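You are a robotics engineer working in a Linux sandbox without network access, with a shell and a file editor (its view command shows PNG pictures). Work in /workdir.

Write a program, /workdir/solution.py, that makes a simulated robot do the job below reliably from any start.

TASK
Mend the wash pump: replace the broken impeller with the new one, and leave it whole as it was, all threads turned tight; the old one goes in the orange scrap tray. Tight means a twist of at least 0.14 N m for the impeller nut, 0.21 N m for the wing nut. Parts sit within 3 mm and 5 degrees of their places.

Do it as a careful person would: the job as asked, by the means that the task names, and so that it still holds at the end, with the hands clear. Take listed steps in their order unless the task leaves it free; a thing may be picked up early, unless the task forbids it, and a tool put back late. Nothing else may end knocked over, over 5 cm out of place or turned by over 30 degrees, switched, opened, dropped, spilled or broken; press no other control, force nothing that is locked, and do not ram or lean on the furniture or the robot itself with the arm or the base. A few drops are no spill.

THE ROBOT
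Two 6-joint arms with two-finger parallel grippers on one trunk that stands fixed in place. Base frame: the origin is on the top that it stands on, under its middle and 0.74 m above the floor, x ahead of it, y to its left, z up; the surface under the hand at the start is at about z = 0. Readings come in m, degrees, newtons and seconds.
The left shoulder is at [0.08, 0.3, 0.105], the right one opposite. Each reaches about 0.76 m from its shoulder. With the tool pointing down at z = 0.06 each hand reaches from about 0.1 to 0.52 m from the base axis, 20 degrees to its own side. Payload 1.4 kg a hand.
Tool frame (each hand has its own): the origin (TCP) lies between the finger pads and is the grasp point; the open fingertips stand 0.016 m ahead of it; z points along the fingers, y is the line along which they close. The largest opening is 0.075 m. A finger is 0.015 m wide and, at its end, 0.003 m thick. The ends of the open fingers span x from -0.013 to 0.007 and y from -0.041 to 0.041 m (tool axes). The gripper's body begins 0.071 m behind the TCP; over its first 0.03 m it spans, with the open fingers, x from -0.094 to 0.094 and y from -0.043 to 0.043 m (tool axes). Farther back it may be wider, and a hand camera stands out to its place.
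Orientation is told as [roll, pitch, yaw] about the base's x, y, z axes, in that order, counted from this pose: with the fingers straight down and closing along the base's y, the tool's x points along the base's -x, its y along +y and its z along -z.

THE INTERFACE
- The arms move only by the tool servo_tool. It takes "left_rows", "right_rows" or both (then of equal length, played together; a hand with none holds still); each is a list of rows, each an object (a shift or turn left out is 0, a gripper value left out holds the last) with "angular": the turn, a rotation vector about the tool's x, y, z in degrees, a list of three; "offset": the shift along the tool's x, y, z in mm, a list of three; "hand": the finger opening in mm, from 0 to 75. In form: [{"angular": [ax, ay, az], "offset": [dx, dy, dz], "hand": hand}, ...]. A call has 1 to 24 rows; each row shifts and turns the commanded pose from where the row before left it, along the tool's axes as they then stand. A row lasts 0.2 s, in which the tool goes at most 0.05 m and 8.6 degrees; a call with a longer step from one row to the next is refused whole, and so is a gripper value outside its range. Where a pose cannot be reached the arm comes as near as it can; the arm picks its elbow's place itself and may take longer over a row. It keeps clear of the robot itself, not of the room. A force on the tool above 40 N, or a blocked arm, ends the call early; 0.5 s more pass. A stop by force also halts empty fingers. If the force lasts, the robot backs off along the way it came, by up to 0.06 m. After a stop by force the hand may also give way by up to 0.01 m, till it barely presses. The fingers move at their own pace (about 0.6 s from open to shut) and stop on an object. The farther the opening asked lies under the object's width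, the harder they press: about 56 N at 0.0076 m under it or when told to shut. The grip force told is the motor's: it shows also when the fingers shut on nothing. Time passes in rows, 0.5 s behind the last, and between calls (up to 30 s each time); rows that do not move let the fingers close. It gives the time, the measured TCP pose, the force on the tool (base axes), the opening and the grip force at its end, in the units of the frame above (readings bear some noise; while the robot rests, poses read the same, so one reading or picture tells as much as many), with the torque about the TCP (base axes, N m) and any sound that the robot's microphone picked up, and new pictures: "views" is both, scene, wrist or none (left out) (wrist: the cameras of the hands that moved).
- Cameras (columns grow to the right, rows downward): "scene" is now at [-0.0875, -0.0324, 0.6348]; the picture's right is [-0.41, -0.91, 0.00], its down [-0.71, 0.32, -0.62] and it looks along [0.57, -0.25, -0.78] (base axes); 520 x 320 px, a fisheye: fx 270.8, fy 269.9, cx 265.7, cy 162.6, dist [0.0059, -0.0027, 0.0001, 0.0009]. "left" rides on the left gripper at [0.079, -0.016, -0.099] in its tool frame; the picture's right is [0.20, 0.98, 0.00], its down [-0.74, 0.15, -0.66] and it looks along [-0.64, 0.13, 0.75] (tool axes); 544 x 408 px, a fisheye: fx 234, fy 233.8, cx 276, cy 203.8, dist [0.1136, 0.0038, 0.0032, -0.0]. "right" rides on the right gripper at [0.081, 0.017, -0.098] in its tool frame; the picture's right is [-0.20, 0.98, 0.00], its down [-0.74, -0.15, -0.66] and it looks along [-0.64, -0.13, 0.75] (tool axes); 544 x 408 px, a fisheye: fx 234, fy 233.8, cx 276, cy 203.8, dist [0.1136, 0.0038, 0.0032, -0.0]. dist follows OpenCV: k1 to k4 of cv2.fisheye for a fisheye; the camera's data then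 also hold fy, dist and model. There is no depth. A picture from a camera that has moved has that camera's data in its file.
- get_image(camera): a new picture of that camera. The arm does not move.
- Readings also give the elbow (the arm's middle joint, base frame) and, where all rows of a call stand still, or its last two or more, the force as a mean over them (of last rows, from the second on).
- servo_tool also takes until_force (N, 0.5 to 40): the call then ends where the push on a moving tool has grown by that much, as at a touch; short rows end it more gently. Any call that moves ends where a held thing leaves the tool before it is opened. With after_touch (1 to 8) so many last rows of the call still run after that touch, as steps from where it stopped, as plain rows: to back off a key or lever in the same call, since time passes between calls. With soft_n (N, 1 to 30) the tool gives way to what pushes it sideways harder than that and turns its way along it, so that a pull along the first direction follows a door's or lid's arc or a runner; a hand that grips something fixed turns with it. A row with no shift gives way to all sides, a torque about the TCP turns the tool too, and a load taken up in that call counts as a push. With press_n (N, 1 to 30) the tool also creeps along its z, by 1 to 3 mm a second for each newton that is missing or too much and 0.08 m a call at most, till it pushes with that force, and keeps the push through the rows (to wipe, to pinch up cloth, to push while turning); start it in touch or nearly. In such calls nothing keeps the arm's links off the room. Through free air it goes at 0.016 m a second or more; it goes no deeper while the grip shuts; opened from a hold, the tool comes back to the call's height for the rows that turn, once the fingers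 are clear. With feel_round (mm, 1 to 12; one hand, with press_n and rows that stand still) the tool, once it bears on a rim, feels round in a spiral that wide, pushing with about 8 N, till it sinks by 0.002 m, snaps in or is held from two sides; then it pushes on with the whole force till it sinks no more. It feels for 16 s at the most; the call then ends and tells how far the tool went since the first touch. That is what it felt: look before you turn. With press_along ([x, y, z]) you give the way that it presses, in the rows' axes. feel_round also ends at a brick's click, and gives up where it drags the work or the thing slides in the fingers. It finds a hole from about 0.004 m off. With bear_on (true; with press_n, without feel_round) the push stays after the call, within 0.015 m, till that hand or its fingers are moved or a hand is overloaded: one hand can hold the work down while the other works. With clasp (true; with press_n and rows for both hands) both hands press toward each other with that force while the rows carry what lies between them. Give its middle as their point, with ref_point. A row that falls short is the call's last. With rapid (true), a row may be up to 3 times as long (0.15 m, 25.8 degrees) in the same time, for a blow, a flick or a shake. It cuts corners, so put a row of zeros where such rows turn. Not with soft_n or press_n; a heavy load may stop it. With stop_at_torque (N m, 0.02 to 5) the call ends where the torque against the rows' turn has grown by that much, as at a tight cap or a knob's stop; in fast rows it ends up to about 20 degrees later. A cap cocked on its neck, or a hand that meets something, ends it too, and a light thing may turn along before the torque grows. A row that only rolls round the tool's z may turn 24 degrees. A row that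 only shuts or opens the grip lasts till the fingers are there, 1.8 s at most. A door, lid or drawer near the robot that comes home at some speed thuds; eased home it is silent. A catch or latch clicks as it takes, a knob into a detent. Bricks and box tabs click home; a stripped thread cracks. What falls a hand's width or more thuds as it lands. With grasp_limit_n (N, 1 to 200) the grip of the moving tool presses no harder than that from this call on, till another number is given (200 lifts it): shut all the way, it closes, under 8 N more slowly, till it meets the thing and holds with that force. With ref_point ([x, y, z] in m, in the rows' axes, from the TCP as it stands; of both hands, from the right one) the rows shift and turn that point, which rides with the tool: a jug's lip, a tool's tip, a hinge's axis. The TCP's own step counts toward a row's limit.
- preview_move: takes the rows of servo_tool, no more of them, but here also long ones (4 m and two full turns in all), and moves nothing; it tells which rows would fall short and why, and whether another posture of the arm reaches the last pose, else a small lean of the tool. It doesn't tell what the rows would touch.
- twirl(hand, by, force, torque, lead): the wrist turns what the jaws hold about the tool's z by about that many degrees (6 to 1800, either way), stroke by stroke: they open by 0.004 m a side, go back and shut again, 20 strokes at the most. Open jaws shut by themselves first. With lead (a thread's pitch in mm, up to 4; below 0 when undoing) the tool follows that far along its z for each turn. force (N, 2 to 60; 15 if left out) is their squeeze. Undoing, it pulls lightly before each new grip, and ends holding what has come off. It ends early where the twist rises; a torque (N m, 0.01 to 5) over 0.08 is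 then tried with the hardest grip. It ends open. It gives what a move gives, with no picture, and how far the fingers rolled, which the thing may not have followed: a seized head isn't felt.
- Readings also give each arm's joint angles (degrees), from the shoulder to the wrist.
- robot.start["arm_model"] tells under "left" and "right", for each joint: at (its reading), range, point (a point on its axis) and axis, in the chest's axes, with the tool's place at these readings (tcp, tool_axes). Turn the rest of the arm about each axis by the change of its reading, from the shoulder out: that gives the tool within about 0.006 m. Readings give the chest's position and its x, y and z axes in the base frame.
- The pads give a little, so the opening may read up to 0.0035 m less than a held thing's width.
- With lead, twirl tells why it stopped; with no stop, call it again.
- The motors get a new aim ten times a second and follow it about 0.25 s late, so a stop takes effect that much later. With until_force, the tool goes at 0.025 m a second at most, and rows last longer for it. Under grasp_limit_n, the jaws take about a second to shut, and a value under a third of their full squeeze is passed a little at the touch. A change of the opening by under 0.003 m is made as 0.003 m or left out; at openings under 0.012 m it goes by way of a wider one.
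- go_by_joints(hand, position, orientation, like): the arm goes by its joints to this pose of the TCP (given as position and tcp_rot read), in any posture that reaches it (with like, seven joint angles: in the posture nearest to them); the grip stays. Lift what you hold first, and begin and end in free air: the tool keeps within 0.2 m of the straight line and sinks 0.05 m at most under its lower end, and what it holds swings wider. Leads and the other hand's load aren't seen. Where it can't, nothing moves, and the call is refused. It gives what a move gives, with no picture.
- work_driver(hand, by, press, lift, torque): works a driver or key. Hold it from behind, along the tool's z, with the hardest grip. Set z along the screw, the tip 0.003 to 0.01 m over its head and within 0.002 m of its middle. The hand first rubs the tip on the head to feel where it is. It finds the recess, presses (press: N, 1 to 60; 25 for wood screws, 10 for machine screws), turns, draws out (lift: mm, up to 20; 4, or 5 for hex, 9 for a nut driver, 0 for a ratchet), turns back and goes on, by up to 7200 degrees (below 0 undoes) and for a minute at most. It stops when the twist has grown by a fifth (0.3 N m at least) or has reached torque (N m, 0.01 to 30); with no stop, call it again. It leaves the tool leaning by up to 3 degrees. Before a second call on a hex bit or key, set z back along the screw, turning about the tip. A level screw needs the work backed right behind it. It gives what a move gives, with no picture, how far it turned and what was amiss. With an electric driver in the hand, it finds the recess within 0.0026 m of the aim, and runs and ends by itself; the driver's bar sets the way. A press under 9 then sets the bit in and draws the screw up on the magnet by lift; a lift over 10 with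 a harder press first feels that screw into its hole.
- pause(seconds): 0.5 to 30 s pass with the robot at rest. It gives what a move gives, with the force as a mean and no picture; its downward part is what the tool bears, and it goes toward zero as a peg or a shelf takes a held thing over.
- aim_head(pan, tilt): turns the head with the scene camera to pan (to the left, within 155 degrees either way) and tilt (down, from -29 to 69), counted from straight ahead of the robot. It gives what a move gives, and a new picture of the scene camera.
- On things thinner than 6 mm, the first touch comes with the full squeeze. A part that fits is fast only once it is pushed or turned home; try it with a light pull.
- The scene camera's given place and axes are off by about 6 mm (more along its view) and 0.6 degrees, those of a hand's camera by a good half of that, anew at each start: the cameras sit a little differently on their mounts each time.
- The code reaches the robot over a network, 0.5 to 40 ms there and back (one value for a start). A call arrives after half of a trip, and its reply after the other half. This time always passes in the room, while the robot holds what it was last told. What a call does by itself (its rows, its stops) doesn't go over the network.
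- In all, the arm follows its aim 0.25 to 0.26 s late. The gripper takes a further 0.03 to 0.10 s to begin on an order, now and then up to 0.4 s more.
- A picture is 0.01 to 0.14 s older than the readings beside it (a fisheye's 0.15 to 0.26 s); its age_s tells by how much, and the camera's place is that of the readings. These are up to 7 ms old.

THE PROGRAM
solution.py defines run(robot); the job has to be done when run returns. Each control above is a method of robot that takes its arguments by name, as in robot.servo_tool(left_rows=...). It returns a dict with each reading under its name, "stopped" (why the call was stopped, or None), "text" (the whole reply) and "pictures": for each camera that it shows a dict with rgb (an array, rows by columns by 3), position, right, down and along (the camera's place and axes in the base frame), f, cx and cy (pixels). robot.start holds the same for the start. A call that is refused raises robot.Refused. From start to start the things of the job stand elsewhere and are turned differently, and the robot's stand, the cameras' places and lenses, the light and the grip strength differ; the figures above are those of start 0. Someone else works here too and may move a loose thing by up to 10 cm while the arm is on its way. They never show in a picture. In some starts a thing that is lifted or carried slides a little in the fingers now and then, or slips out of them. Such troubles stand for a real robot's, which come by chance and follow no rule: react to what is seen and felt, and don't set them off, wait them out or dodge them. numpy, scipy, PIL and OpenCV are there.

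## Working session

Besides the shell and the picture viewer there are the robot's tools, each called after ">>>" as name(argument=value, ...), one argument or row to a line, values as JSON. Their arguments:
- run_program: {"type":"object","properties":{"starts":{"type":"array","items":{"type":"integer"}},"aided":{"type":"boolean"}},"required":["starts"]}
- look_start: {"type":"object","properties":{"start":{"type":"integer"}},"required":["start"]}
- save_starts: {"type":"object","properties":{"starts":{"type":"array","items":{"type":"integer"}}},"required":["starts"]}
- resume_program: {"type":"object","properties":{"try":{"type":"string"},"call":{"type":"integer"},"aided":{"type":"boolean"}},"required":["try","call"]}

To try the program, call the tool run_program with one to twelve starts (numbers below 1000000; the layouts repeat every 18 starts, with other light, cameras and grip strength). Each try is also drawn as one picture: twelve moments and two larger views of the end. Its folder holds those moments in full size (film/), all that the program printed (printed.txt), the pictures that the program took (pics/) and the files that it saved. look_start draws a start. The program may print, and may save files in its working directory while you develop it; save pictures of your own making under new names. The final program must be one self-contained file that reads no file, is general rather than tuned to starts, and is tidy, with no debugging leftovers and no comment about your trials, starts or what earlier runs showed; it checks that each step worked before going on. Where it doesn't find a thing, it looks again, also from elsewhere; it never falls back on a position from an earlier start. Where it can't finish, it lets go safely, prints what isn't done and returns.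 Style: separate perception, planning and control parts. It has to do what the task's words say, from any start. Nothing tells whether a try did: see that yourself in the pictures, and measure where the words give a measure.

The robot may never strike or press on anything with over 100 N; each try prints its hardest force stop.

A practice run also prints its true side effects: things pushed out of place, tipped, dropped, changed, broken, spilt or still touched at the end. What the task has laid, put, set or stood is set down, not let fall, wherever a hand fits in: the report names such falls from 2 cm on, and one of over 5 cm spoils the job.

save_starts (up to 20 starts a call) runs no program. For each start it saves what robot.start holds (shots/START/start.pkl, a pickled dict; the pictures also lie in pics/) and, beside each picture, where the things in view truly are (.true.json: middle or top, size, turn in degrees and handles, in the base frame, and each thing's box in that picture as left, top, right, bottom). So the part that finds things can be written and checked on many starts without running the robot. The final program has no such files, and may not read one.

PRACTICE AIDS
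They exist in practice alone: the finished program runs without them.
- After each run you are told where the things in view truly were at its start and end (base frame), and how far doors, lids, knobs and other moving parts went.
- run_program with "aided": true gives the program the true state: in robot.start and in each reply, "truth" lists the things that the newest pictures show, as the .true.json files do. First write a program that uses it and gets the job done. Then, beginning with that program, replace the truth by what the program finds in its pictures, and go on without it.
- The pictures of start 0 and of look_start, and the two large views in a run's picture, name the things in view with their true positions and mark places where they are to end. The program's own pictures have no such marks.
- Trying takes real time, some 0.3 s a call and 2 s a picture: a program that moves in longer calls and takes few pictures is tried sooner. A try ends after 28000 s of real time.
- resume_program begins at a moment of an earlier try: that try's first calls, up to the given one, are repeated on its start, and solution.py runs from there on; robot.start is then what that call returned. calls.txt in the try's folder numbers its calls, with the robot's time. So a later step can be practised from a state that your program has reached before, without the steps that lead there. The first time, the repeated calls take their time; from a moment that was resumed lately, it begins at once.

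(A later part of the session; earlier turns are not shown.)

```bash
cd /workdir; cat src/d_vision.py src/e_belief.py
```

```text
# ======================================================================================
# Perception: pictures, and fitting shapes to them
# ======================================================================================

class View:
    """A fisheye picture. `place` is the camera's pose; it starts as the robot gives it."""

    def __init__(self, picture):
        axes = squared(np.array([picture[key] for key in ('right', 'down', 'along')], float).T)
        self.given = pose(np.array(picture['position']) * 1000, axes)
        self.place = self.given
        self.focal = np.array([picture['f'], picture.get('fy', picture['f'])])
        self.centre = np.array([picture['cx'], picture['cy']])
        self.warp = np.r_[np.array(picture.get('dist', np.zeros(4)))[::-1], 1.0]
        self.rgb = np.asarray(picture['rgb'])[..., :3]
        self.smooth = cv2.GaussianBlur(self.rgb.astype(np.float32), (0, 0), 0.7)
        self.size = np.array(self.rgb.shape[1::-1])
        self._strength = None

    def project(self, points):
        """Pixels of points in the camera's frame."""
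        radial = np.hypot(points[..., 0], points[..., 1]) + 1e-12
        angle = np.arctan2(radial, points[..., 2])
        scale = angle * np.polyval(self.warp, angle ** 2) / radial
        return points[..., :2] * scale[..., None] * self.focal + self.centre

    def pixels(self, points):
        return self.project(carry(inverse(self.place), points))

    def rays(self, pixels):
        """Unit rays through pixels, in the camera's frame."""
        offset = (np.asarray(pixels, float) - self.centre) / self.focal
        radial = np.linalg.norm(offset, axis=-1) + 1e-12
        angles = np.linspace(0, 1.7, 600)
        angle = np.interp(radial, angles * np.polyval(self.warp, angles ** 2), angles)
        return np.concatenate([offset * (np.sin(angle) / radial)[..., None], np.cos(angle)[..., None]], -1)

    def at_height(self, pixels, z):
        rays = self.rays(pixels) @ self.place[:3, :3].T
        reach = (z - self.place[2, 3]) / np.minimum(rays[..., 2], -1e-6)
        return self.place[:3, 3] + rays * reach[..., None]

    def shows(self, pixels, margin=5):
        inside = ((pixels > margin) & (pixels < self.size - 1 - margin)).all(-1)
        return inside & (np.linalg.norm(pixels - self.centre, axis=-1) < 0.515 * self.size[0])

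    def colours(self, pixels):
        pixels = np.asarray(pixels, np.float32)
        grid = pixels.reshape(len(pixels), -1, 2)
        values = cv2.remap(self.smooth, grid[..., 0], grid[..., 1], cv2.INTER_LINEAR,
                           borderMode=cv2.BORDER_REPLICATE)
        return values.reshape(pixels.shape[:-1] + (3,))

    def strength(self):
        """For each of eight normal directions, a map of how clear an edge is near each pixel."""
        if self._strength is None:
            level = cv2.GaussianBlur(self.smooth.mean(2), (0, 0), 2)[..., None] + 15
            across = cv2.Sobel(self.smooth, cv2.CV_32F, 1, 0, scale=0.125) / level
            down = cv2.Sobel(self.smooth, cv2.CV_32F, 0, 1, scale=0.125) / level
            total = np.sqrt((across ** 2 + down ** 2).sum(2)) + 1e-6
            maps = []
            for angle in np.arange(8) * np.pi / 8:
                part = np.sqrt(((across * np.cos(angle) + down * np.sin(angle)) ** 2).sum(2))
                clear = (part / total) ** 6 * total ** 2 / (total ** 2 + 0.08 ** 2)
                maps.append(cv2.GaussianBlur(clear.astype(np.float32), (0, 0), 1.2))
            self._strength = np.array(maps)
        return self._strength


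class Fit:
    """A shape's pose in the camera's frame, with the share of its visible edges that were found."""

    def __init__(self, T, support, count, information):
        self.T, self.support, self.count, self.information = T, support, count, information


class Fitter:
    """Lays a shape's edges on a picture's. Poses are in the camera's frame."""

    NOISE = 0.6
    FAINTEST = 0.035

    def __init__(self, view, shape, guess, covariance, screen=None):
        self.view, self.shape, self.guess, self.screen = view, shape, guess, screen or Shape()
        self.covariance = covariance
        self.prior = np.linalg.inv(covariance)

    def visible(self, T):
        eye = inverse(T)[:3, 3]
        edges = self.shape.edges_from(eye)
        edges = edges[self.view.shows(self.view.project(carry(T, edges[:, :3])))]
        edges = edges[~self.screen.hides(carry(T, edges[:, :3]), np.zeros(3))]
        return edges[~self.shape.hides(edges[:, :3], eye)]

    def lay(self, edges, T):
        """The edges' pixels and normals."""
        pixels = self.view.project(carry(T, edges[:, :3]))
        along = self.view.project(carry(T, edges[:, :3] + 0.2 * edges[:, 3:6])) - pixels
        along /= np.linalg.norm(along, axis=1)[:, None] + 1e-12
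        return pixels, np.c_[along[:, 1], -along[:, 0]]

    def rates(self, edges, T):
        """How each edge's pixel moves with each of the six parts of a step."""
        pixels = self.view.project(carry(T, edges[:, :3]))
        moved = np.array([carry(T @ nudge(step), edges[:, :3]) for step in 0.01 * np.eye(6)])
        return (self.view.project(moved) - pixels).transpose(1, 2, 0) / 0.01

    def search(self, pixels, normals, signs, reach):
        """How far along each normal the clearest edge lies, and whether there is one."""
        steps = np.arange(-reach - 1.5, reach + 1.51, 0.5)
        along = normals[:, ::-1] * [-1, 1]
        line = pixels[:, None] + steps[None, :, None] * normals[:, None]
        profile = sum(self.view.colours(line + side * along[:, None]) for side in (-1.2, 0, 1.2)) / 3
        slope = profile[:, 4:] - profile[:, :-4]
        slope = slope / (2 * profile.mean((1, 2))[:, None, None] + 30)
        size = np.linalg.norm(slope, axis=2)
        size = np.where(slope.sum(2) * signs[:, None] < 0, 0, size)
        steps = steps[2:-2][1:-1]
        before, here, after = size[:, :-2], size[:, 1:-1], size[:, 2:]
        peaks = np.where((here >= before) & (here >= after), here, 0)
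        best = np.argmax(np.sqrt(peaks) * np.exp(-0.5 * (steps / reach) ** 2), axis=1)
        a, b, c, peak = (values[np.arange(len(pixels)), best] for values in (before, here, after, peaks))
        offset = steps[best] + 0.25 * np.clip((a - c) / (a - 2 * b + c - 1e-9), -1, 1)
        return offset, np.where(peak > self.FAINTEST, peak / (peak + 0.05), 0)

    def refine(self, T, reaches=(4, 3, 2, 1.5, 1.5)):
        support, edges, information = 0.0, [], np.zeros((6, 6))
        for number, reach in enumerate(reaches):
            if number % 2 == 0:
                edges = self.visible(T)
            if len(edges) < 8:
                return Fit(T, 0.0, 0, information)
            pixels, normals = self.lay(edges, T)
            offset, clear = self.search(pixels, normals, edges[:, 6], reach)
            slope = np.einsum('nij,ni->nj', self.rates(edges, T), normals)
            astray = step_of(inverse(self.guess) @ T)
            step = np.zeros(6)
            for width in (reach, reach / 2, reach / 3.5, reach / 3.5):
                weight = clear / (1 + ((offset - slope @ step) / width) ** 2) ** 2 / self.NOISE ** 2
                information = slope.T @ (slope * weight[:, None])
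                step = np.linalg.solve(information + self.prior, slope.T @ (weight * offset) - self.prior @ astray)
            T = T @ nudge(step)
            support = np.mean((clear > 0) * np.exp(-0.5 * ((offset - slope @ step) / 0.6) ** 2))
        return Fit(T, support, len(edges), information)

    def starts(self, number):
        """Poses that put the shape where the picture has edges like its own."""
        edges = self.visible(self.guess)
        if len(edges) < 8:
            return []
        pixels, normals = self.lay(edges, self.guess)
        rates = self.rates(edges, self.guess)
        mean_rate = rates.mean(0)
        wander = mean_rate @ self.covariance @ mean_rate.T + np.eye(2)
        reach = np.minimum(3 * np.sqrt(np.diag(wander)) + 2, 90).astype(int)
        maps = np.pad(self.view.strength(), ((0, 0), (91, 91), (91, 91)))
        bins = np.round(np.arctan2(normals[:, 1], normals[:, 0]) * 8 / np.pi).astype(int) % 8
        score = np.zeros(2 * reach[::-1] + 1, np.float32)
        for (u, v), index in zip(np.round(pixels).astype(int) + 91 - reach, bins):
            score += maps[index, v:v + score.shape[0], u:u + score.shape[1]]
        rows, columns = np.nonzero(score >= cv2.dilate(score, np.ones((5, 5))))
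        order = np.argsort(-score[rows, columns])[:number]
        gain = self.covariance @ mean_rate.T @ np.linalg.inv(wander)
        return [self.guess @ nudge(gain @ (np.array([columns[i], rows[i]]) - reach)) for i in order]

    def merit(self, fit):
        astray = step_of(inverse(self.guess) @ fit.T)
        return fit.support - 0.004 * astray @ self.prior @ astray

    def best(self, number=3):
        fits = [self.refine(self.guess, (3, 2, 1.5, 1.5))]
        fits += [self.refine(T, (6, 5, 4, 3, 2, 1.5, 1.5)) for T in self.starts(number)]
        return max(fits, key=self.merit)


# ======================================================================================
# Perception: one Kalman filter over the arms' errors and the places of all things
# ======================================================================================

class Belief:
    """The joint covariance of the small errors of all frames."""

    def __init__(self):
        self.covariance = np.zeros((0, 0))
        self.members = []

    def enrol(self, member, size):
        start = len(self.covariance)
        self.covariance = np.pad(self.covariance, (0, size))
        self.members.append(member)
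        return slice(start, start + size)

    def reset(self, slot, sigmas):
        self.covariance[slot, :] = self.covariance[:, slot] = 0
        self.loosen(slot, sigmas)

    def loosen(self, slot, sigmas):
        self.covariance[slot, slot] += np.diag(np.square(np.asarray(sigmas, float)))

    def relation(self, frame, observer):
        """A frame's pose in the observer's frame, and how that changes with the errors."""
        T, rates = frame.locate()
        origin, origin_rates = observer.locate()
        return inverse(origin) @ T, adjoint(inverse(T)) @ (rates - origin_rates)

    def expect(self, frame, observer, noise):
        T, rates = self.relation(frame, observer)
        return T, rates @ self.covariance @ rates.T + np.diag(np.square(noise))

    def absorb(self, frame, observer, noise, fit):
        """Takes in a fit that was made with `expect` as its prior."""
        T, rates = self.relation(frame, observer)
        link = self.covariance @ rates.T
        prior = rates @ link + np.diag(np.square(noise))
        gain = link @ np.linalg.inv(prior)
        target = fit.T
        change = np.zeros(len(link))
        for _ in range(2):
            step = gain @ (step_of(inverse(T) @ target) + rates @ change) - change
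            change += step
            for member in self.members:
                member.correct(step[member.slot])
            T = self.relation(frame, observer)[0]
        shrink = np.linalg.solve(np.eye(6) + fit.information @ prior, fit.information)
        self.covariance -= link @ shrink @ link.T
        self.covariance = (self.covariance + self.covariance.T) / 2


class Frame:
    """A pose within a parent frame, or within the base frame if there is no parent."""

    def __init__(self, belief, parent=None, T=np.eye(4), sigmas=np.zeros(6)):
        self.belief, self.slot = belief, belief.enrol(self, 6)
        self.put(parent, T, sigmas)

    def put(self, parent, T, sigmas):
        self.parent, self.T = parent, T
        self.belief.reset(self.slot, sigmas)

    def loosen(self, sigmas):
        self.belief.loosen(self.slot, sigmas)

    def hand_over(self, parent, sigmas):
        """From now on the frame rides with another parent; it stays where it is."""
        T, rates = self.belief.relation(self, parent or Origin(self.belief))
        change = np.eye(rates.shape[1])
        change[self.slot] = rates
        self.belief.covariance = change @ self.belief.covariance @ change.T
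        self.parent, self.T = parent, T
        self.loosen(sigmas)

    def correct(self, step):
        self.T = self.T @ nudge(step)

    def locate(self):
        origin, rates = (self.parent or Origin(self.belief)).locate()
        T = origin @ self.T
        rates[:, self.slot] += adjoint(T)
        return T, rates

    @property
    def place(self):
        return self.parent.place @ self.T if self.parent else self.T

    @property
    def position(self):
        return self.place[:3, 3]


class Origin:
    def __init__(self, belief):
        self.size = len(belief.covariance)

    def locate(self):
        return np.eye(4), np.zeros((6, self.size))


class Chain:
    """An arm's kinematics, from the model that the robot gives."""

    def __init__(self, model, chest):
        self.joints = [i for i, axis in enumerate(model['axis']) if np.linalg.norm(axis) > 0.5]
        self.rest, self.limits, axes, points = (
            np.array(model[key], float)[self.joints] for key in ('at', 'range', 'axis', 'point'))
        self.axes = axes / np.linalg.norm(axes, axis=1)[:, None] @ chest[:3, :3].T
        self.points = carry(chest, points * 1000)
        self.tool = chest @ pose(np.array(model['tcp']) * 1000, squared(np.array(model['tool_axes']).T))

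    def forward(self, angles):
        """The tool's pose, and its step in the base frame for one degree of each joint."""
        axes, origin, rates = np.eye(3), np.zeros(3), np.empty((6, 6))
        for number, (axis, point, angle) in enumerate(zip(self.axes, self.points, angles - self.rest)):
            rates[:3, number], rates[3:, number] = origin + axes @ point, axes @ axis
            axes = axes @ turn(axis * angle)
            origin = rates[:3, number] - axes @ point
        rates[:3] = np.radians(np.cross(rates[:3].T, rates[3:].T).T)
        return pose(origin, axes) @ self.tool, rates

    def bearing(self, point):
        return heading(point - self.points[0])

    def seed(self, T):
        """Joint angles that face the pose, with the elbow up."""
        wrist = carry(T @ inverse(self.tool), self.points[-1])
        bearing = self.bearing(wrist) - self.bearing(self.points[-1])
        roll = wrap(heading((T @ inverse(self.tool))[:3, 0]) - bearing)
        return self.rest + np.array([bearing * self.axes[0, 2], 0, 0, 0, 0, roll * self.axes[-1, 2]])

    def solve(self, T, angles=None):
        angles = self.seed(T) if angles is None else np.array(angles)
        for _ in range(25):
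            now, rates = self.forward(angles)
            miss = step_of(inverse(now) @ T)
            if np.abs(miss).max() < 0.005:
                return angles
            step = np.linalg.solve(adjoint(inverse(now)) @ rates + 1e-7 * np.eye(6), miss)
            angles = angles + step * min(1, 25 / np.abs(step).max())
        return None

    def slack(self, angles):
        """How far the joints are from their nearest limit."""
        if angles is None:
            return -90.0
        return min((angles - self.limits[:, 0]).min(), (self.limits[:, 1] - angles).min())


class ToolFrame:
    """Where the tool truly is: each joint is off its reading by a fixed offset and by some play."""

    OFFSET = np.array([1.0, 1.2, 1.5, 2.5, 2.5, 2.5])
    PLAY = np.array([0.10, 0.10, 0.12, 0.20, 0.20, 0.20])
    PLAY_SPAN = 12.0

    def __init__(self, belief, chain):
        self.belief, self.chain, self.slot = belief, chain, belief.enrol(self, 12)
        belief.reset(self.slot, np.r_[self.OFFSET, self.PLAY])
        self.errors = np.zeros(12)
        self.angles = chain.rest

    @property
    def bias(self):
        return self.errors[:6] + self.errors[6:]

    def read(self, T):
        """Takes the tool's pose as read; the play fades as the joints move."""
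        angles = self.chain.solve(T, self.angles)
        if angles is None or self.chain.slack(angles) < -3:
            angles = self.chain.solve(T)
        moved = np.abs(angles - self.angles)
        kept = np.exp(-np.hypot(moved, 0.3 * moved.max()) / self.PLAY_SPAN)
        play = slice(self.slot.start + 6, self.slot.stop)
        self.belief.covariance[play, :] *= kept[:, None]
        self.belief.covariance[:, play] *= kept
        self.belief.loosen(play, self.PLAY * np.sqrt(1 - kept ** 2))
        self.errors[6:] *= kept
        self.angles = angles

    def correct(self, step):
        self.errors += step

    def locate(self):
        T, joint_rates = self.chain.forward(self.angles + self.bias)
        rates = np.zeros((6, len(self.belief.covariance)))
        rates[:, self.slot] = np.tile(joint_rates, 2)
        return T, rates

    @property
    def place(self):
        return self.chain.forward(self.angles + self.bias)[0]

    def angles_for(self, T, near=None):
        """The joint readings at which the tool is truly at T, or None."""
        angles = self.chain.solve(T, None if near is None else near + self.bias)
        return None if angles is None else angles - self.bias

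    def slack(self, T):
        return self.chain.slack(self.angles_for(T))
```

```bash
cd /workdir; cat src/f_planning.py src/g_hand.py
```

```text
# ======================================================================================
# Planning: poses that the arm reaches, and ways that keep the gripper clear
# ======================================================================================

def down(position, yaw):
    """The tool pointing straight down, with its camera looking towards `yaw`."""
    return pose(position, turn((0, 0, yaw)) @ TOOL_DOWN)


def tool_yaw(T):
    return heading(T[:3, 1]) - 90


def pitched(T, angle, about):
    """T turned about the line along which the fingers close."""
    return turned(T, -angle * T[:3, 1], about)


def leaned_to_reach(tool, T, slack=3.0):
    """T with the fingers leaning away from the arm's base as far as the wrist needs it."""
    axis = direction(tool.chain.bearing(T[:3, 3]) - 90)
    for lean in range(0, 55, 3):
        candidate = turned(T, lean * axis, T[:3, 3])
        if tool.slack(candidate) >= slack:
            return candidate
    return None


def pitched_to_reach(tool, T, about, slack=1.0):
    """T pitched about a gripped point as far as the wrist needs it."""
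    outward = np.sign(np.cos(np.radians(tool_yaw(T) - tool.chain.bearing(about))))
    for pitch in range(13):
        candidate = pitched(T, outward * pitch, about)
        if tool.slack(candidate) >= slack:
            return candidate
    return T


def skin(corners, spacing=7.0):
    """Points all over the convex hull of some corners."""
    points = []
    for triangle in corners[ConvexHull(corners).simplices]:
        count = int(np.linalg.norm(triangle - np.roll(triangle, 1, 0), axis=1).max() / spacing) + 1
        shares = np.array([(a, b, count - a - b) for a in range(count + 1) for b in range(count + 1 - a)])
        points.append(shares @ triangle / count)
    points = np.vstack([corners] + points)
    return points[np.unique(np.round(points / (0.6 * spacing)), axis=0, return_index=True)[1]]


@lru_cache(maxsize=None)
def gripper_points(opening):
    spacings = (4, 8, 4, 8, 14, 14)
    return np.vstack([skin(piece, spacing) for piece, spacing in zip(gripper_pieces(opening), spacings)])


def clearance(points, T, obstacles):
    return obstacles.distance(carry(T, points)).min()


def route(tool, start, goal, points, obstacles, margin=14.0):
    """Joint angles from pose to pose, over as low an arch as keeps the points clear, or None."""
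    first, last = tool.angles_for(start, tool.angles), tool.angles_for(goal)
    if tool.chain.slack(last) < 0:
        return None
    ends = min(clearance(points, start, obstacles), clearance(points, goal, obstacles))
    needed = min(margin, 0.65 * ends, ends - 1)

    def above(T, height):
        if T[2, 3] > height - 5:
            return []
        T = leaned_to_reach(tool, shifted(T, (0, 0, height - T[2, 3])))
        return [None if T is None else tool.angles_for(T)]

    def is_clear(a, b):
        count = int(np.abs(b - a).max() / 3) + 2
        poses = (tool.chain.forward(a + (b - a) * share + tool.bias)[0] for share in np.linspace(0, 1, count))
        return all(clearance(points, T, obstacles) >= needed for T in poses)

    for height in (0, 60, 100, 140, 170, 200, 230, 260):
        waypoints = above(start, height) + above(goal, height) + [last]
        if all(angles is not None for angles in waypoints) and all(map(is_clear, [first] + waypoints, waypoints)):
            return waypoints
    return None


# ======================================================================================
# Control: one arm with its gripper and camera. Poses are true ones, not readings.
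# ======================================================================================

class Trouble(Exception):
    """A step did not work out."""


class Hand:
    MOST_ROWS = 24

    def __init__(self, robot, side, belief):
        start = robot.start
        chest = pose(np.array(start['chest position']) * 1000, squared(np.array(start['chest axes'], float).T))
        self.robot, self.side = robot, side
        self.chain = Chain(start['arm_model'][side], chest)
        self.tool = ToolFrame(belief, self.chain)
        self.note(start)
        self.aim = self.reading
        self.mount = inverse(self.reading) @ View(start['pictures'][side]).given
        self.camera = Frame(belief, self.tool, self.mount, (3, 3, 4.5, 0.4, 0.4, 0.4))
        self.load = None
        self.at_rest = True

    def note(self, reply):
        def value(name):
            return np.array(reply[f'{self.side}_{name}'], float)

        axes = Rotation.from_euler('xyz', value('tcp_rot'), degrees=True).as_matrix() @ TOOL_DOWN
        self.reply, self.reading = reply, pose(value('position') * 1000, axes)
        self.force = value('mean force' if f'{self.side}_mean force' in reply else 'wrist_force')
        self.torque, self.opening, self.squeeze = value('wrist_torque'), value('opening') * 1000, value('grasp_force')
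        self.tool.read(self.reading)

    @property
    def place(self):
        return self.tool.place

    @property
    def aimed(self):
        """The true pose that the arm was last sent to."""
        return self.chain.forward(self.chain.solve(self.aim, self.tool.angles) + self.tool.bias)[0]

    def bearing(self, point):
        return self.chain.bearing(point)

    def play(self, rows, **options):
        """Sends rows; tells whether they all ran."""
        for first in range(0, len(rows), self.MOST_ROWS):
            rows_now = {f'{self.side}_rows': rows[first:first + self.MOST_ROWS]}
            self.note(self.robot.servo_tool(**rows_now, **options))
            if self.reply['stopped'] or 'out of reach' in self.reply['text']:
                self.aim, self.at_rest = self.reading, False
                return False
        self.at_rest = len(rows) > 1 and not rows[-1] and not rows[-2]
        return True

    def rows_along(self, readings, pace=30.0, swing=8.0):
        rows = []
        for goal in readings:
            start = self.aim
            distance, angle = gap(start, goal)
            count = max(1, int(np.ceil(distance / pace - 1e-6)), int(np.ceil(angle / swing - 1e-6)))
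            for number in range(count):
                following = between(start, goal, (number + 1) / count)
                step = step_of(inverse(self.aim) @ following)
                rows.append({'offset': step[:3].tolist(), 'angular': step[3:].tolist()})
                self.aim = following
        return rows

    def readings_for(self, poses):
        readings, angles = [], self.tool.angles
        for T in poses:
            angles = self.tool.angles_for(T, angles)
            if self.chain.slack(angles) < -1.5:
                raise Trouble(f'the {self.side} arm cannot reach there')
            readings.append(self.chain.forward(angles)[0])
        return readings

    def follow(self, poses, pace=30.0, swing=8.0, opening=None, rest=2, **options):
        rows = self.rows_along(self.readings_for(poses), pace, swing)
        if opening is not None:
            rows[0]['hand'] = float(opening)
        return self.play(rows + [{}] * rest, **options)

    def move(self, T, pace=30.0, **options):
        """Goes straight to a pose."""
        start = self.aimed
        distance, angle = gap(start, T)
        count = int(np.ceil(max(distance / 30, angle / 7.5, 0.01)))
        return self.follow([between(start, T, (n + 1) / count) for n in range(count)], pace, **options)

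    def swing(self, waypoints, opening=None):
        """Goes through joint angles, each leg straight in the joints."""
        readings, start = [], self.chain.solve(self.aim, self.tool.angles)
        for goal in waypoints:
            distance, angle = gap(self.chain.forward(start)[0], self.chain.forward(goal)[0])
            count = int(np.ceil(max(distance / 27, angle / 7.3, np.abs(goal - start).max() / 9, 0.01)))
            readings += [self.chain.forward(start + (goal - start) * (n + 1) / count)[0] for n in range(count)]
            start = goal
        rows = self.rows_along(readings, 40.0, 8.5)
        if opening is not None:
            rows[0]['hand'] = float(opening)
        return self.play(rows + [{}] * 2)

    def settle(self, tolerance=0.5, tries=3):
        """Makes up for what friction leaves between the aim and the reading."""
        for _ in range(tries):
            miss = step_of(inverse(self.reading) @ self.aim)
            if np.linalg.norm(miss[:3]) < tolerance and np.linalg.norm(miss[3:]) < tolerance:
                break
            miss = np.clip(miss, -5, 5)
            self.play([{'offset': miss[:3].tolist(), 'angular': miss[3:].tolist()}, {}, {}])

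    def grip(self, opening, limit=None):
        options = {} if limit is None else {'grasp_limit_n': limit}
        self.play([{'hand': float(opening)}, {}, {}], **options)

    def look(self):
        if not self.at_rest:
            self.play([{}, {}])
        reply = self.robot.get_image(camera=self.side)
        view = View(reply['pictures'][self.side])
        self.reading = view.given @ inverse(self.mount)
        self.tool.read(self.reading)
        view.place = self.camera.place
        return view
```

```bash
cd /workdir; cat dev/lab.py dev/tools.py dev/crop.py dev/fake.py; cat /tmp/r.py
```

```text
# ---------------------------------------------------------------- dev helpers
import pickle, time
np.set_printoptions(precision=2, suppress=True, linewidth=200)
LOG=[]; SEEN=[]
class Spy:
    """wraps the robot: logs every call; replays the first calls of an earlier try"""
    def __init__(s, robot, replay=None, upto=0):
        s.old=pickle.load(open(f'/workdir/runs/{replay}/log.pkl','rb'))[:upto+1] if replay else []
        s.robot=robot; s.start=s.old[0]['r'] if replay else robot.start; s.Refused=robot.Refused; s.truth={}; s.n=0; s.tag=''; s.wall=0; s.note('start',{},s.start)
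    @property
    def live(s): return s.n+1>=len(s.old)
    def note(s,name,kw,r):
        s.last=r
        if r.get('truth'): s.truth=r['truth']
        LOG.append(dict(n=s.n,name=name,kw=kw,tag=s.tag,r={k:v for k,v in r.items()}))
        for l in r.get('text','').split('\n'):
            if not l.startswith(('t:','left_','right_','chest','head pan','left joints','right joints','taken')) and l: print('   !',s.n,l[:300])
        if r.get('stopped'): print('   ! stopped',s.n,r['stopped'])
    def __getattr__(s,name):
        def g(**kw):
            if not s.live:
                e=s.old[s.n+1]; assert e['name']==name,(s.n,e['name'],name); r=e['r']
                if s.n+2==len(s.old): print('=========== live from here')
            else:
                t0=time.time(); r=getattr(s.robot,name)(**kw); s.wall+=time.time()-t0
            s.n+=1; s.note(name,kw,r); return r
        return g
    def things(s,name): return [t for t in s.truth if t['name']==name]
    def near(s,name,p):
        ts=s.things(name)
        if not ts: return None
        t=min(ts,key=lambda t:flat_distance(np.array(t['centre'])*1000,p))
        return f"{name} c{np.array(t['centre'])*1000} yaw {t['yaw']} tilt {t.get('tilt')} z{np.array(t['foot_top_z'])*1000}"
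def dump():
    if not globals().get('OFFLINE'): pickle.dump(LOG,open('log.pkl','wb'))
def show(h,tag=''):
    T=h.place; e=step_of(inverse(h.reading)@h.aim); R=h.reading[:3,:3]
    print(f"#{h.robot.n} [{h.reply['t']:.1f} w{h.robot.wall:.0f}] {tag} {h.side[0]} p{T[:3,3]} yaw {heading(-T[:3,0]):.1f} lag{R@e[:3]}{R@e[3:]} F{h.force} T{h.torque} open {h.opening:.1f} gf {h.squeeze} q{h.tool.angles.round(0)}")
def leaned(h,T,lean):
    return turned(T,lean*direction(h.bearing(T[:3,3])-90),T[:3,3])
def reach(h,T,margin=2):
    for lean in range(0,45,2):
        if h.tool.slack(leaned(h,T,lean))>=margin: return leaned(h,T,lean)
    raise Trouble('no reach')
def goq(h,*Ts,opening=None): return h.swing([h.tool.angles_for(reach(h,T)) for T in Ts],opening)
NOISE=(0.15,0.15,0.15,0.08,0.08,0.12)
def see(h,view,frame,shape,others=(),need=0.5,yaws=(0,),absorb=True):
    B=frame.belief
    screen=Shape().add(gripper_screen(h.opening,2.5),inverse(h.camera.T))
    for f,s in others: screen.add(s,inverse(h.camera.place)@f.place,False)
    T,C=B.expect(frame,h.camera,NOISE)
    F=Fitter(view,shape,T,C,screen); fit=F.best()
    for y in yaws[1:]:
        F2=Fitter(view,shape,T@upright(0,0,0,y),C,screen); f2=F2.best()
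        if f2.support>fit.support: fit=F.refine(f2.T,(2,1.5))
    d=step_of(inverse(T)@fit.T)
    print(f'   see sup {fit.support:.2f} n {fit.count} d{d} sd{np.sqrt(np.diag(C))}')
    if fit.support>need and absorb: B.absorb(frame,h.camera,NOISE,fit); view.place=h.camera.place
    SEEN.append(dict(n=h.robot.n,tag=h.robot.tag,side=h.side,view=view,T=fit.T,cov=C,screen=screen,name=getattr(frame,'name',''),fit=fit,angles=h.tool.angles))
    return fit
def see_fingers(h):
    B=h.camera.belief; view=h.look(); N=(0.1,0.1,0.1,0.05,0.05,0.05)
    T,C=B.expect(h.tool,h.camera,N); F=Fitter(view,finger_edges(h.opening,h.mount[:3,3]),T,C); fit=F.best(5)
    print(f'   fingers sup {fit.support:.2f} n {fit.count} d{step_of(inverse(T)@fit.T)}')
    if fit.support>0.5: B.absorb(h.tool,h.camera,N,fit)
    print('   mount',step_of(h.camera.T@inverse(h.mount)), h.camera.T[:3,3]-h.mount[:3,3])
def pump_shape(nuts=(0,1,2),housing=True):
    s=motor_shape()
    if housing: s.add(housing_shape(),pose((0,0,PLATE)))
    for k in nuts: s.add(wing_nut_shape(),upright(*(STUDS[k]+(PLATE+EAR)*UP),90))
    return s
def calibrate(h,pump,shape,fingers=True):
    c=pump.position*[1,1,0]; b=h.bearing(c); u=direction(b)
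    sg=1 if h.side=='left' else -1
    if fingers:
        goq(h,down((300,sg*280,170),0))
        for o in (15,45,75): h.grip(o); see_fingers(h)
    for k,(a,z,yaw) in enumerate([(-20,190,0),(-10,175,-80),(-20,165,0),(-10,175,80),(-40,185,30)]):
        goq(h,down(c+a*u+z*UP,b+yaw)); show(h,'cal'); see(h,h.look(),pump,shape,yaws=(0,-5,5) if k==0 else (0,))
        print('   dq',h.tool.errors[:6],'pump',pump.position,yaw_of(pump.place))
import os,sys,pickle,glob,json
def load_src(names=None):
    code=''.join(open(f).read() for f in sorted(glob.glob('/workdir/src/*.py')) if names is None or os.path.basename(f)[0] in names)
    return code
def draw(view,pts,S=2,col=(0,0,255),im=None,gamma=0.75):
    import cv2,numpy as np
    if im is None: im=cv2.resize((255*(view.rgb[...,::-1]/255)**gamma).astype(np.uint8),None,fx=S,fy=S,interpolation=cv2.INTER_CUBIC)
    for u in view.project(pts):
        if np.abs(u).max()<2000: cv2.circle(im,tuple(int(a) for a in np.round(((u+.5)*S-.5)*16)),12,col,-1,cv2.LINE_AA,4)
    return im
def tile(ims,cols,out):
    import cv2,numpy as np
    h=max(i.shape[0] for i in ims); w=max(i.shape[1] for i in ims); rows=(len(ims)+cols-1)//cols
    M=np.zeros((rows*h,cols*w,3),np.uint8)
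    for k,i in enumerate(ims): M[(k//cols)*h:(k//cols)*h+i.shape[0],(k%cols)*w:(k%cols)*w+i.shape[1]]=i
    cv2.imwrite(out,M)
def bundle(G,build,dims,free,items,reaches=(4,3,2,1.5,1.5),verbose=True):
    """items: list of dict(view,T,cov,screen,[arg]); refines dims[free] and poses"""
    import numpy as np
    nudge,carry,inverse,step_of=G['nudge'],G['carry'],G['inverse'],G['step_of']
    d0=dict(dims)
    for it in items: it.setdefault('T0',it['T'])
    for reach in reaches:
        H=np.eye(len(free))*0.02; g=np.array([d0[k]-dims[k] for k in free])*0.02; sup=[]
        cache={}
        def shapes(arg):
            if repr(arg) not in cache:
                a=() if arg is None else (arg,)
                cache[repr(arg)]=[build(dims,*a)]+[build({**dims,k:dims[k]+0.01},*a) for k in free]
            return cache[repr(arg)]
        for it in items:
            sh=shapes(it.get('arg')); v=it['view']
            F=G['Fitter'](v,sh[0],it['T0'],it['cov'],it.get('screen')); fit=F.refine(it['T'],(reach,reach)); it['T']=T=fit.T; it['fit']=fit; it['F']=F; sup.append(fit.support)
            eye=inverse(T)[:3,3]; E=sh[0].edges_from(eye)
            ok=v.shows(v.project(carry(T,E[:,:3])))&~F.screen.hides(carry(T,E[:,:3]),np.zeros(3))&~sh[0].hides(E[:,:3],eye)
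            if ok.sum()<8: continue
            px,n=F.lay(E[ok],T); off,cl=F.search(px,n,E[ok][:,6],reach); w=cl/(1+(off/(reach/2.5))**2)**2/.36
            A=np.einsum('nij,ni->nj',F.rates(E[ok],T),n)
            B=np.array([((v.project(carry(T,s.edges_from(eye)[ok][:,:3]))-px)*n).sum(1)/0.01 for s in sh[1:]]).T
            AA=A.T@(A*w[:,None])+F.prior; AB=A.T@(B*w[:,None]); a=A.T@(w*off)-F.prior@step_of(inverse(it['T0'])@T)
            H+=B.T@(B*w[:,None])-AB.T@np.linalg.solve(AA,AB); g+=B.T@(w*off)-AB.T@np.linalg.solve(AA,a)
        s=np.linalg.solve(H,g)
        for k,x in zip(free,s): dims[k]+=float(np.clip(x,-3,3))
        if verbose: print(round(np.mean(sup),3),{k:round(dims[k],2) for k in free})
    if verbose: print('sd',dict(zip(free,np.sqrt(np.diag(np.linalg.inv(H))).round(2).tolist())))
    return dims

def offline(run,files,upto=10**6,quiet=True,patch=None):
    """replays a try through sources + dev files; returns the globals"""
    import io,contextlib
    G={}; exec(load_src()+''.join(open('/workdir/'+f).read() for f in files),G); G['REPLAY']=(run,upto); G['OFFLINE']=True
    if patch: patch(G)
    class Stub:
        class Refused(Exception): pass
    try:
        with contextlib.redirect_stdout(io.StringIO() if quiet else sys.stdout): G['run'](Stub())
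    except AttributeError as e:
        if 'Stub' not in str(e): raise
    return G
"""crop.py try out cols scale half  'python filter on e'  [x y z]: crops around a base point (or the fingers)"""
import pickle,cv2,numpy as np,sys
sys.path.insert(0,'/workdir/dev')
from tools import *
exec(load_src('abcd'))
run,out,cols,S,half,flt=sys.argv[1:7]; S=float(S); half=int(half)
L=pickle.load(open(f'/workdir/runs/{run}/log.pkl','rb')); ims=[]
for e in L:
    for cam,p in e['r'].get('pictures',{}).items():
        n=e['n']; tag=e['tag']
        if not eval(flt): continue
        v=View(p); c=v.pixels(np.array([float(a) for a in sys.argv[7:10]])) if len(sys.argv)>7 else np.array([280,175.])
        c=np.clip(np.round(c).astype(int),half,v.size-half)
        im=p['rgb'][c[1]-half:c[1]+half,c[0]-half:c[0]+half,::-1]; im=cv2.resize((255*(im/255)**.7).astype(np.uint8),None,fx=S,fy=S,interpolation=cv2.INTER_CUBIC)
        cv2.putText(im,f'{n}{cam[0]}',(5,20),0,.7,(0,255,255),2); ims.append(im)
print(len(ims)); tile(ims,int(cols),out)
"""A kinematic stand-in for the robot, to catch slips of the pen before a real try."""
import pickle,json,sys,numpy as np
G={}; exec(open('/workdir/solution.py').read(),G)
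globals().update({k:v for k,v in G.items() if not k.startswith('__')})
class Fake:
    class Refused(Exception): pass
    def __init__(s,n):
        s.start=pickle.load(open(f'/workdir/shots/{n}/start.pkl','rb')); s.start['truth']=json.load(open(f'/workdir/shots/{n}/pics/000_scene.true.json'))['things']
        s.r={k:v for k,v in s.start.items() if k!='pictures'}; s.T={}; s.M={}; s.t=0
        for h in ('left','right'):
            s.T[h]=pose(np.array(s.r[h+'_position'])*1000,Rotation.from_euler('xyz',s.r[h+'_tcp_rot'],degrees=True).as_matrix()@TOOL_DOWN); s.M[h]=inverse(s.T[h])@View(s.start['pictures'][h]).given
    def reply(s):
        for h,T in s.T.items(): s.r[h+'_position']=T[:3,3]/1000; s.r[h+'_tcp_rot']=Rotation.from_matrix(T[:3,:3]@TOOL_DOWN).as_euler('xyz',degrees=True)
        s.r['t']=s.t; s.r['text']=''; return dict(s.r)
    def servo_tool(s,**kw):
        for h in s.T:
            rows=kw.get(h+'_rows',[]); assert len(rows)<=24; k=3 if kw.get('rapid') else 1
            for r in rows:
                o,a=r.get('offset',[0,0,0]),r.get('angular',[0,0,0]); assert np.linalg.norm(o)<=50*k and np.linalg.norm(a)<=8.6*k,r
                s.T[h]=s.T[h]@nudge(np.r_[o,a]); s.t+=.2
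                if 'hand' in r: assert 0<=r['hand']<=75; s.r[h+'_opening']=max(r['hand'],13)/1000; s.t+=.3
        s.t+=.5; return s.reply()
    def twirl(s,**kw): s.t+=10; return s.reply()
    def get_image(s,camera):
        p=dict(s.start['pictures'][camera]); p['rgb']=np.full_like(p['rgb'],90)
        if camera in s.T:
            C=s.T[camera]@s.M[camera]; p.update(position=C[:3,3]/1000,right=C[:3,0],down=C[:3,1],along=C[:3,2])
        return dict(s.reply(),pictures={camera:p})
import os; os.chdir('/tmp'); F=Fake(int(sys.argv[1])); G['OFFLINE']=True
if G.get('REPLAY'):
    r=[e for e in pickle.load(open(f"/workdir/runs/{G['REPLAY'][0]}/log.pkl",'rb'))[:G['REPLAY'][1]+1] if 'left_position' in e['r']][-1]['r']
    for h in F.T: F.T[h]=pose(np.array(r[h+'_position'])*1000,Rotation.from_euler('xyz',r[h+'_tcp_rot'],degrees=True).as_matrix()@TOOL_DOWN); F.r[h+'_opening']=r[h+'_opening']
F.r['truth']=F.r['truth']+[dict(name='impeller nut',centre=[0,0,0],yaw=0,foot_top_z=[0,0])]
G['run'](F)
import sys; sys.path.insert(0,'/workdir/dev')
from tools import *
import numpy as np
G=offline('008_start5',['dev/lab.py','dev/t7.py']); globals().update({k:v for k,v in G.items() if not k.startswith('__')})
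items=[dict(view=s['view'],T=s['T'],cov=s['cov']*4,screen=s['screen']) for s in SEEN if s['tag']=='open']
def build(d):
    s=Shape().ring(72,PLATE,90).tube(72,PLATE-6.3,PLATE)
    s.ring(d['oo'],d['oz'],72,1).ring(d['oi'],d['iz'],72,-1).ring(d['dr'],d['dz'],60,1).tube(27,70,72.5)
    s.ring(d['nr'],d['nz'],36,1).tube(10.5,83,97.5)
    for st in STUDS: s.tube(d['sr'],PLATE,PLATE+34,8,frame=pose(st)).ring(d['tr'],d['tz'],10,1,frame=pose(st)).tube(d['sr2'],PLATE+34,PLATE+46,4,frame=pose(st))
    return s
d=dict(oo=42,oz=68.5,oi=38.5,iz=68.5,dr=27,dz=72,nr=11,nz=98,sr=2.5,tr=2.5,tz=113,sr2=2.8)
bundle(G,build,d,list(d),items)
ims=[]
for it in items:
    v=it['view']; im=draw(v,carry(it['T'],it['F'].visible(it['T'])[:,:3]),3); c=(v.project(carry(it['T'],[0,0,85.]))*3).astype(int); ims.append(im[max(c[1]-300,0):c[1]+300,max(c[0]-300,0):c[0]+300])
tile(ims,3,'v/a.png')
```

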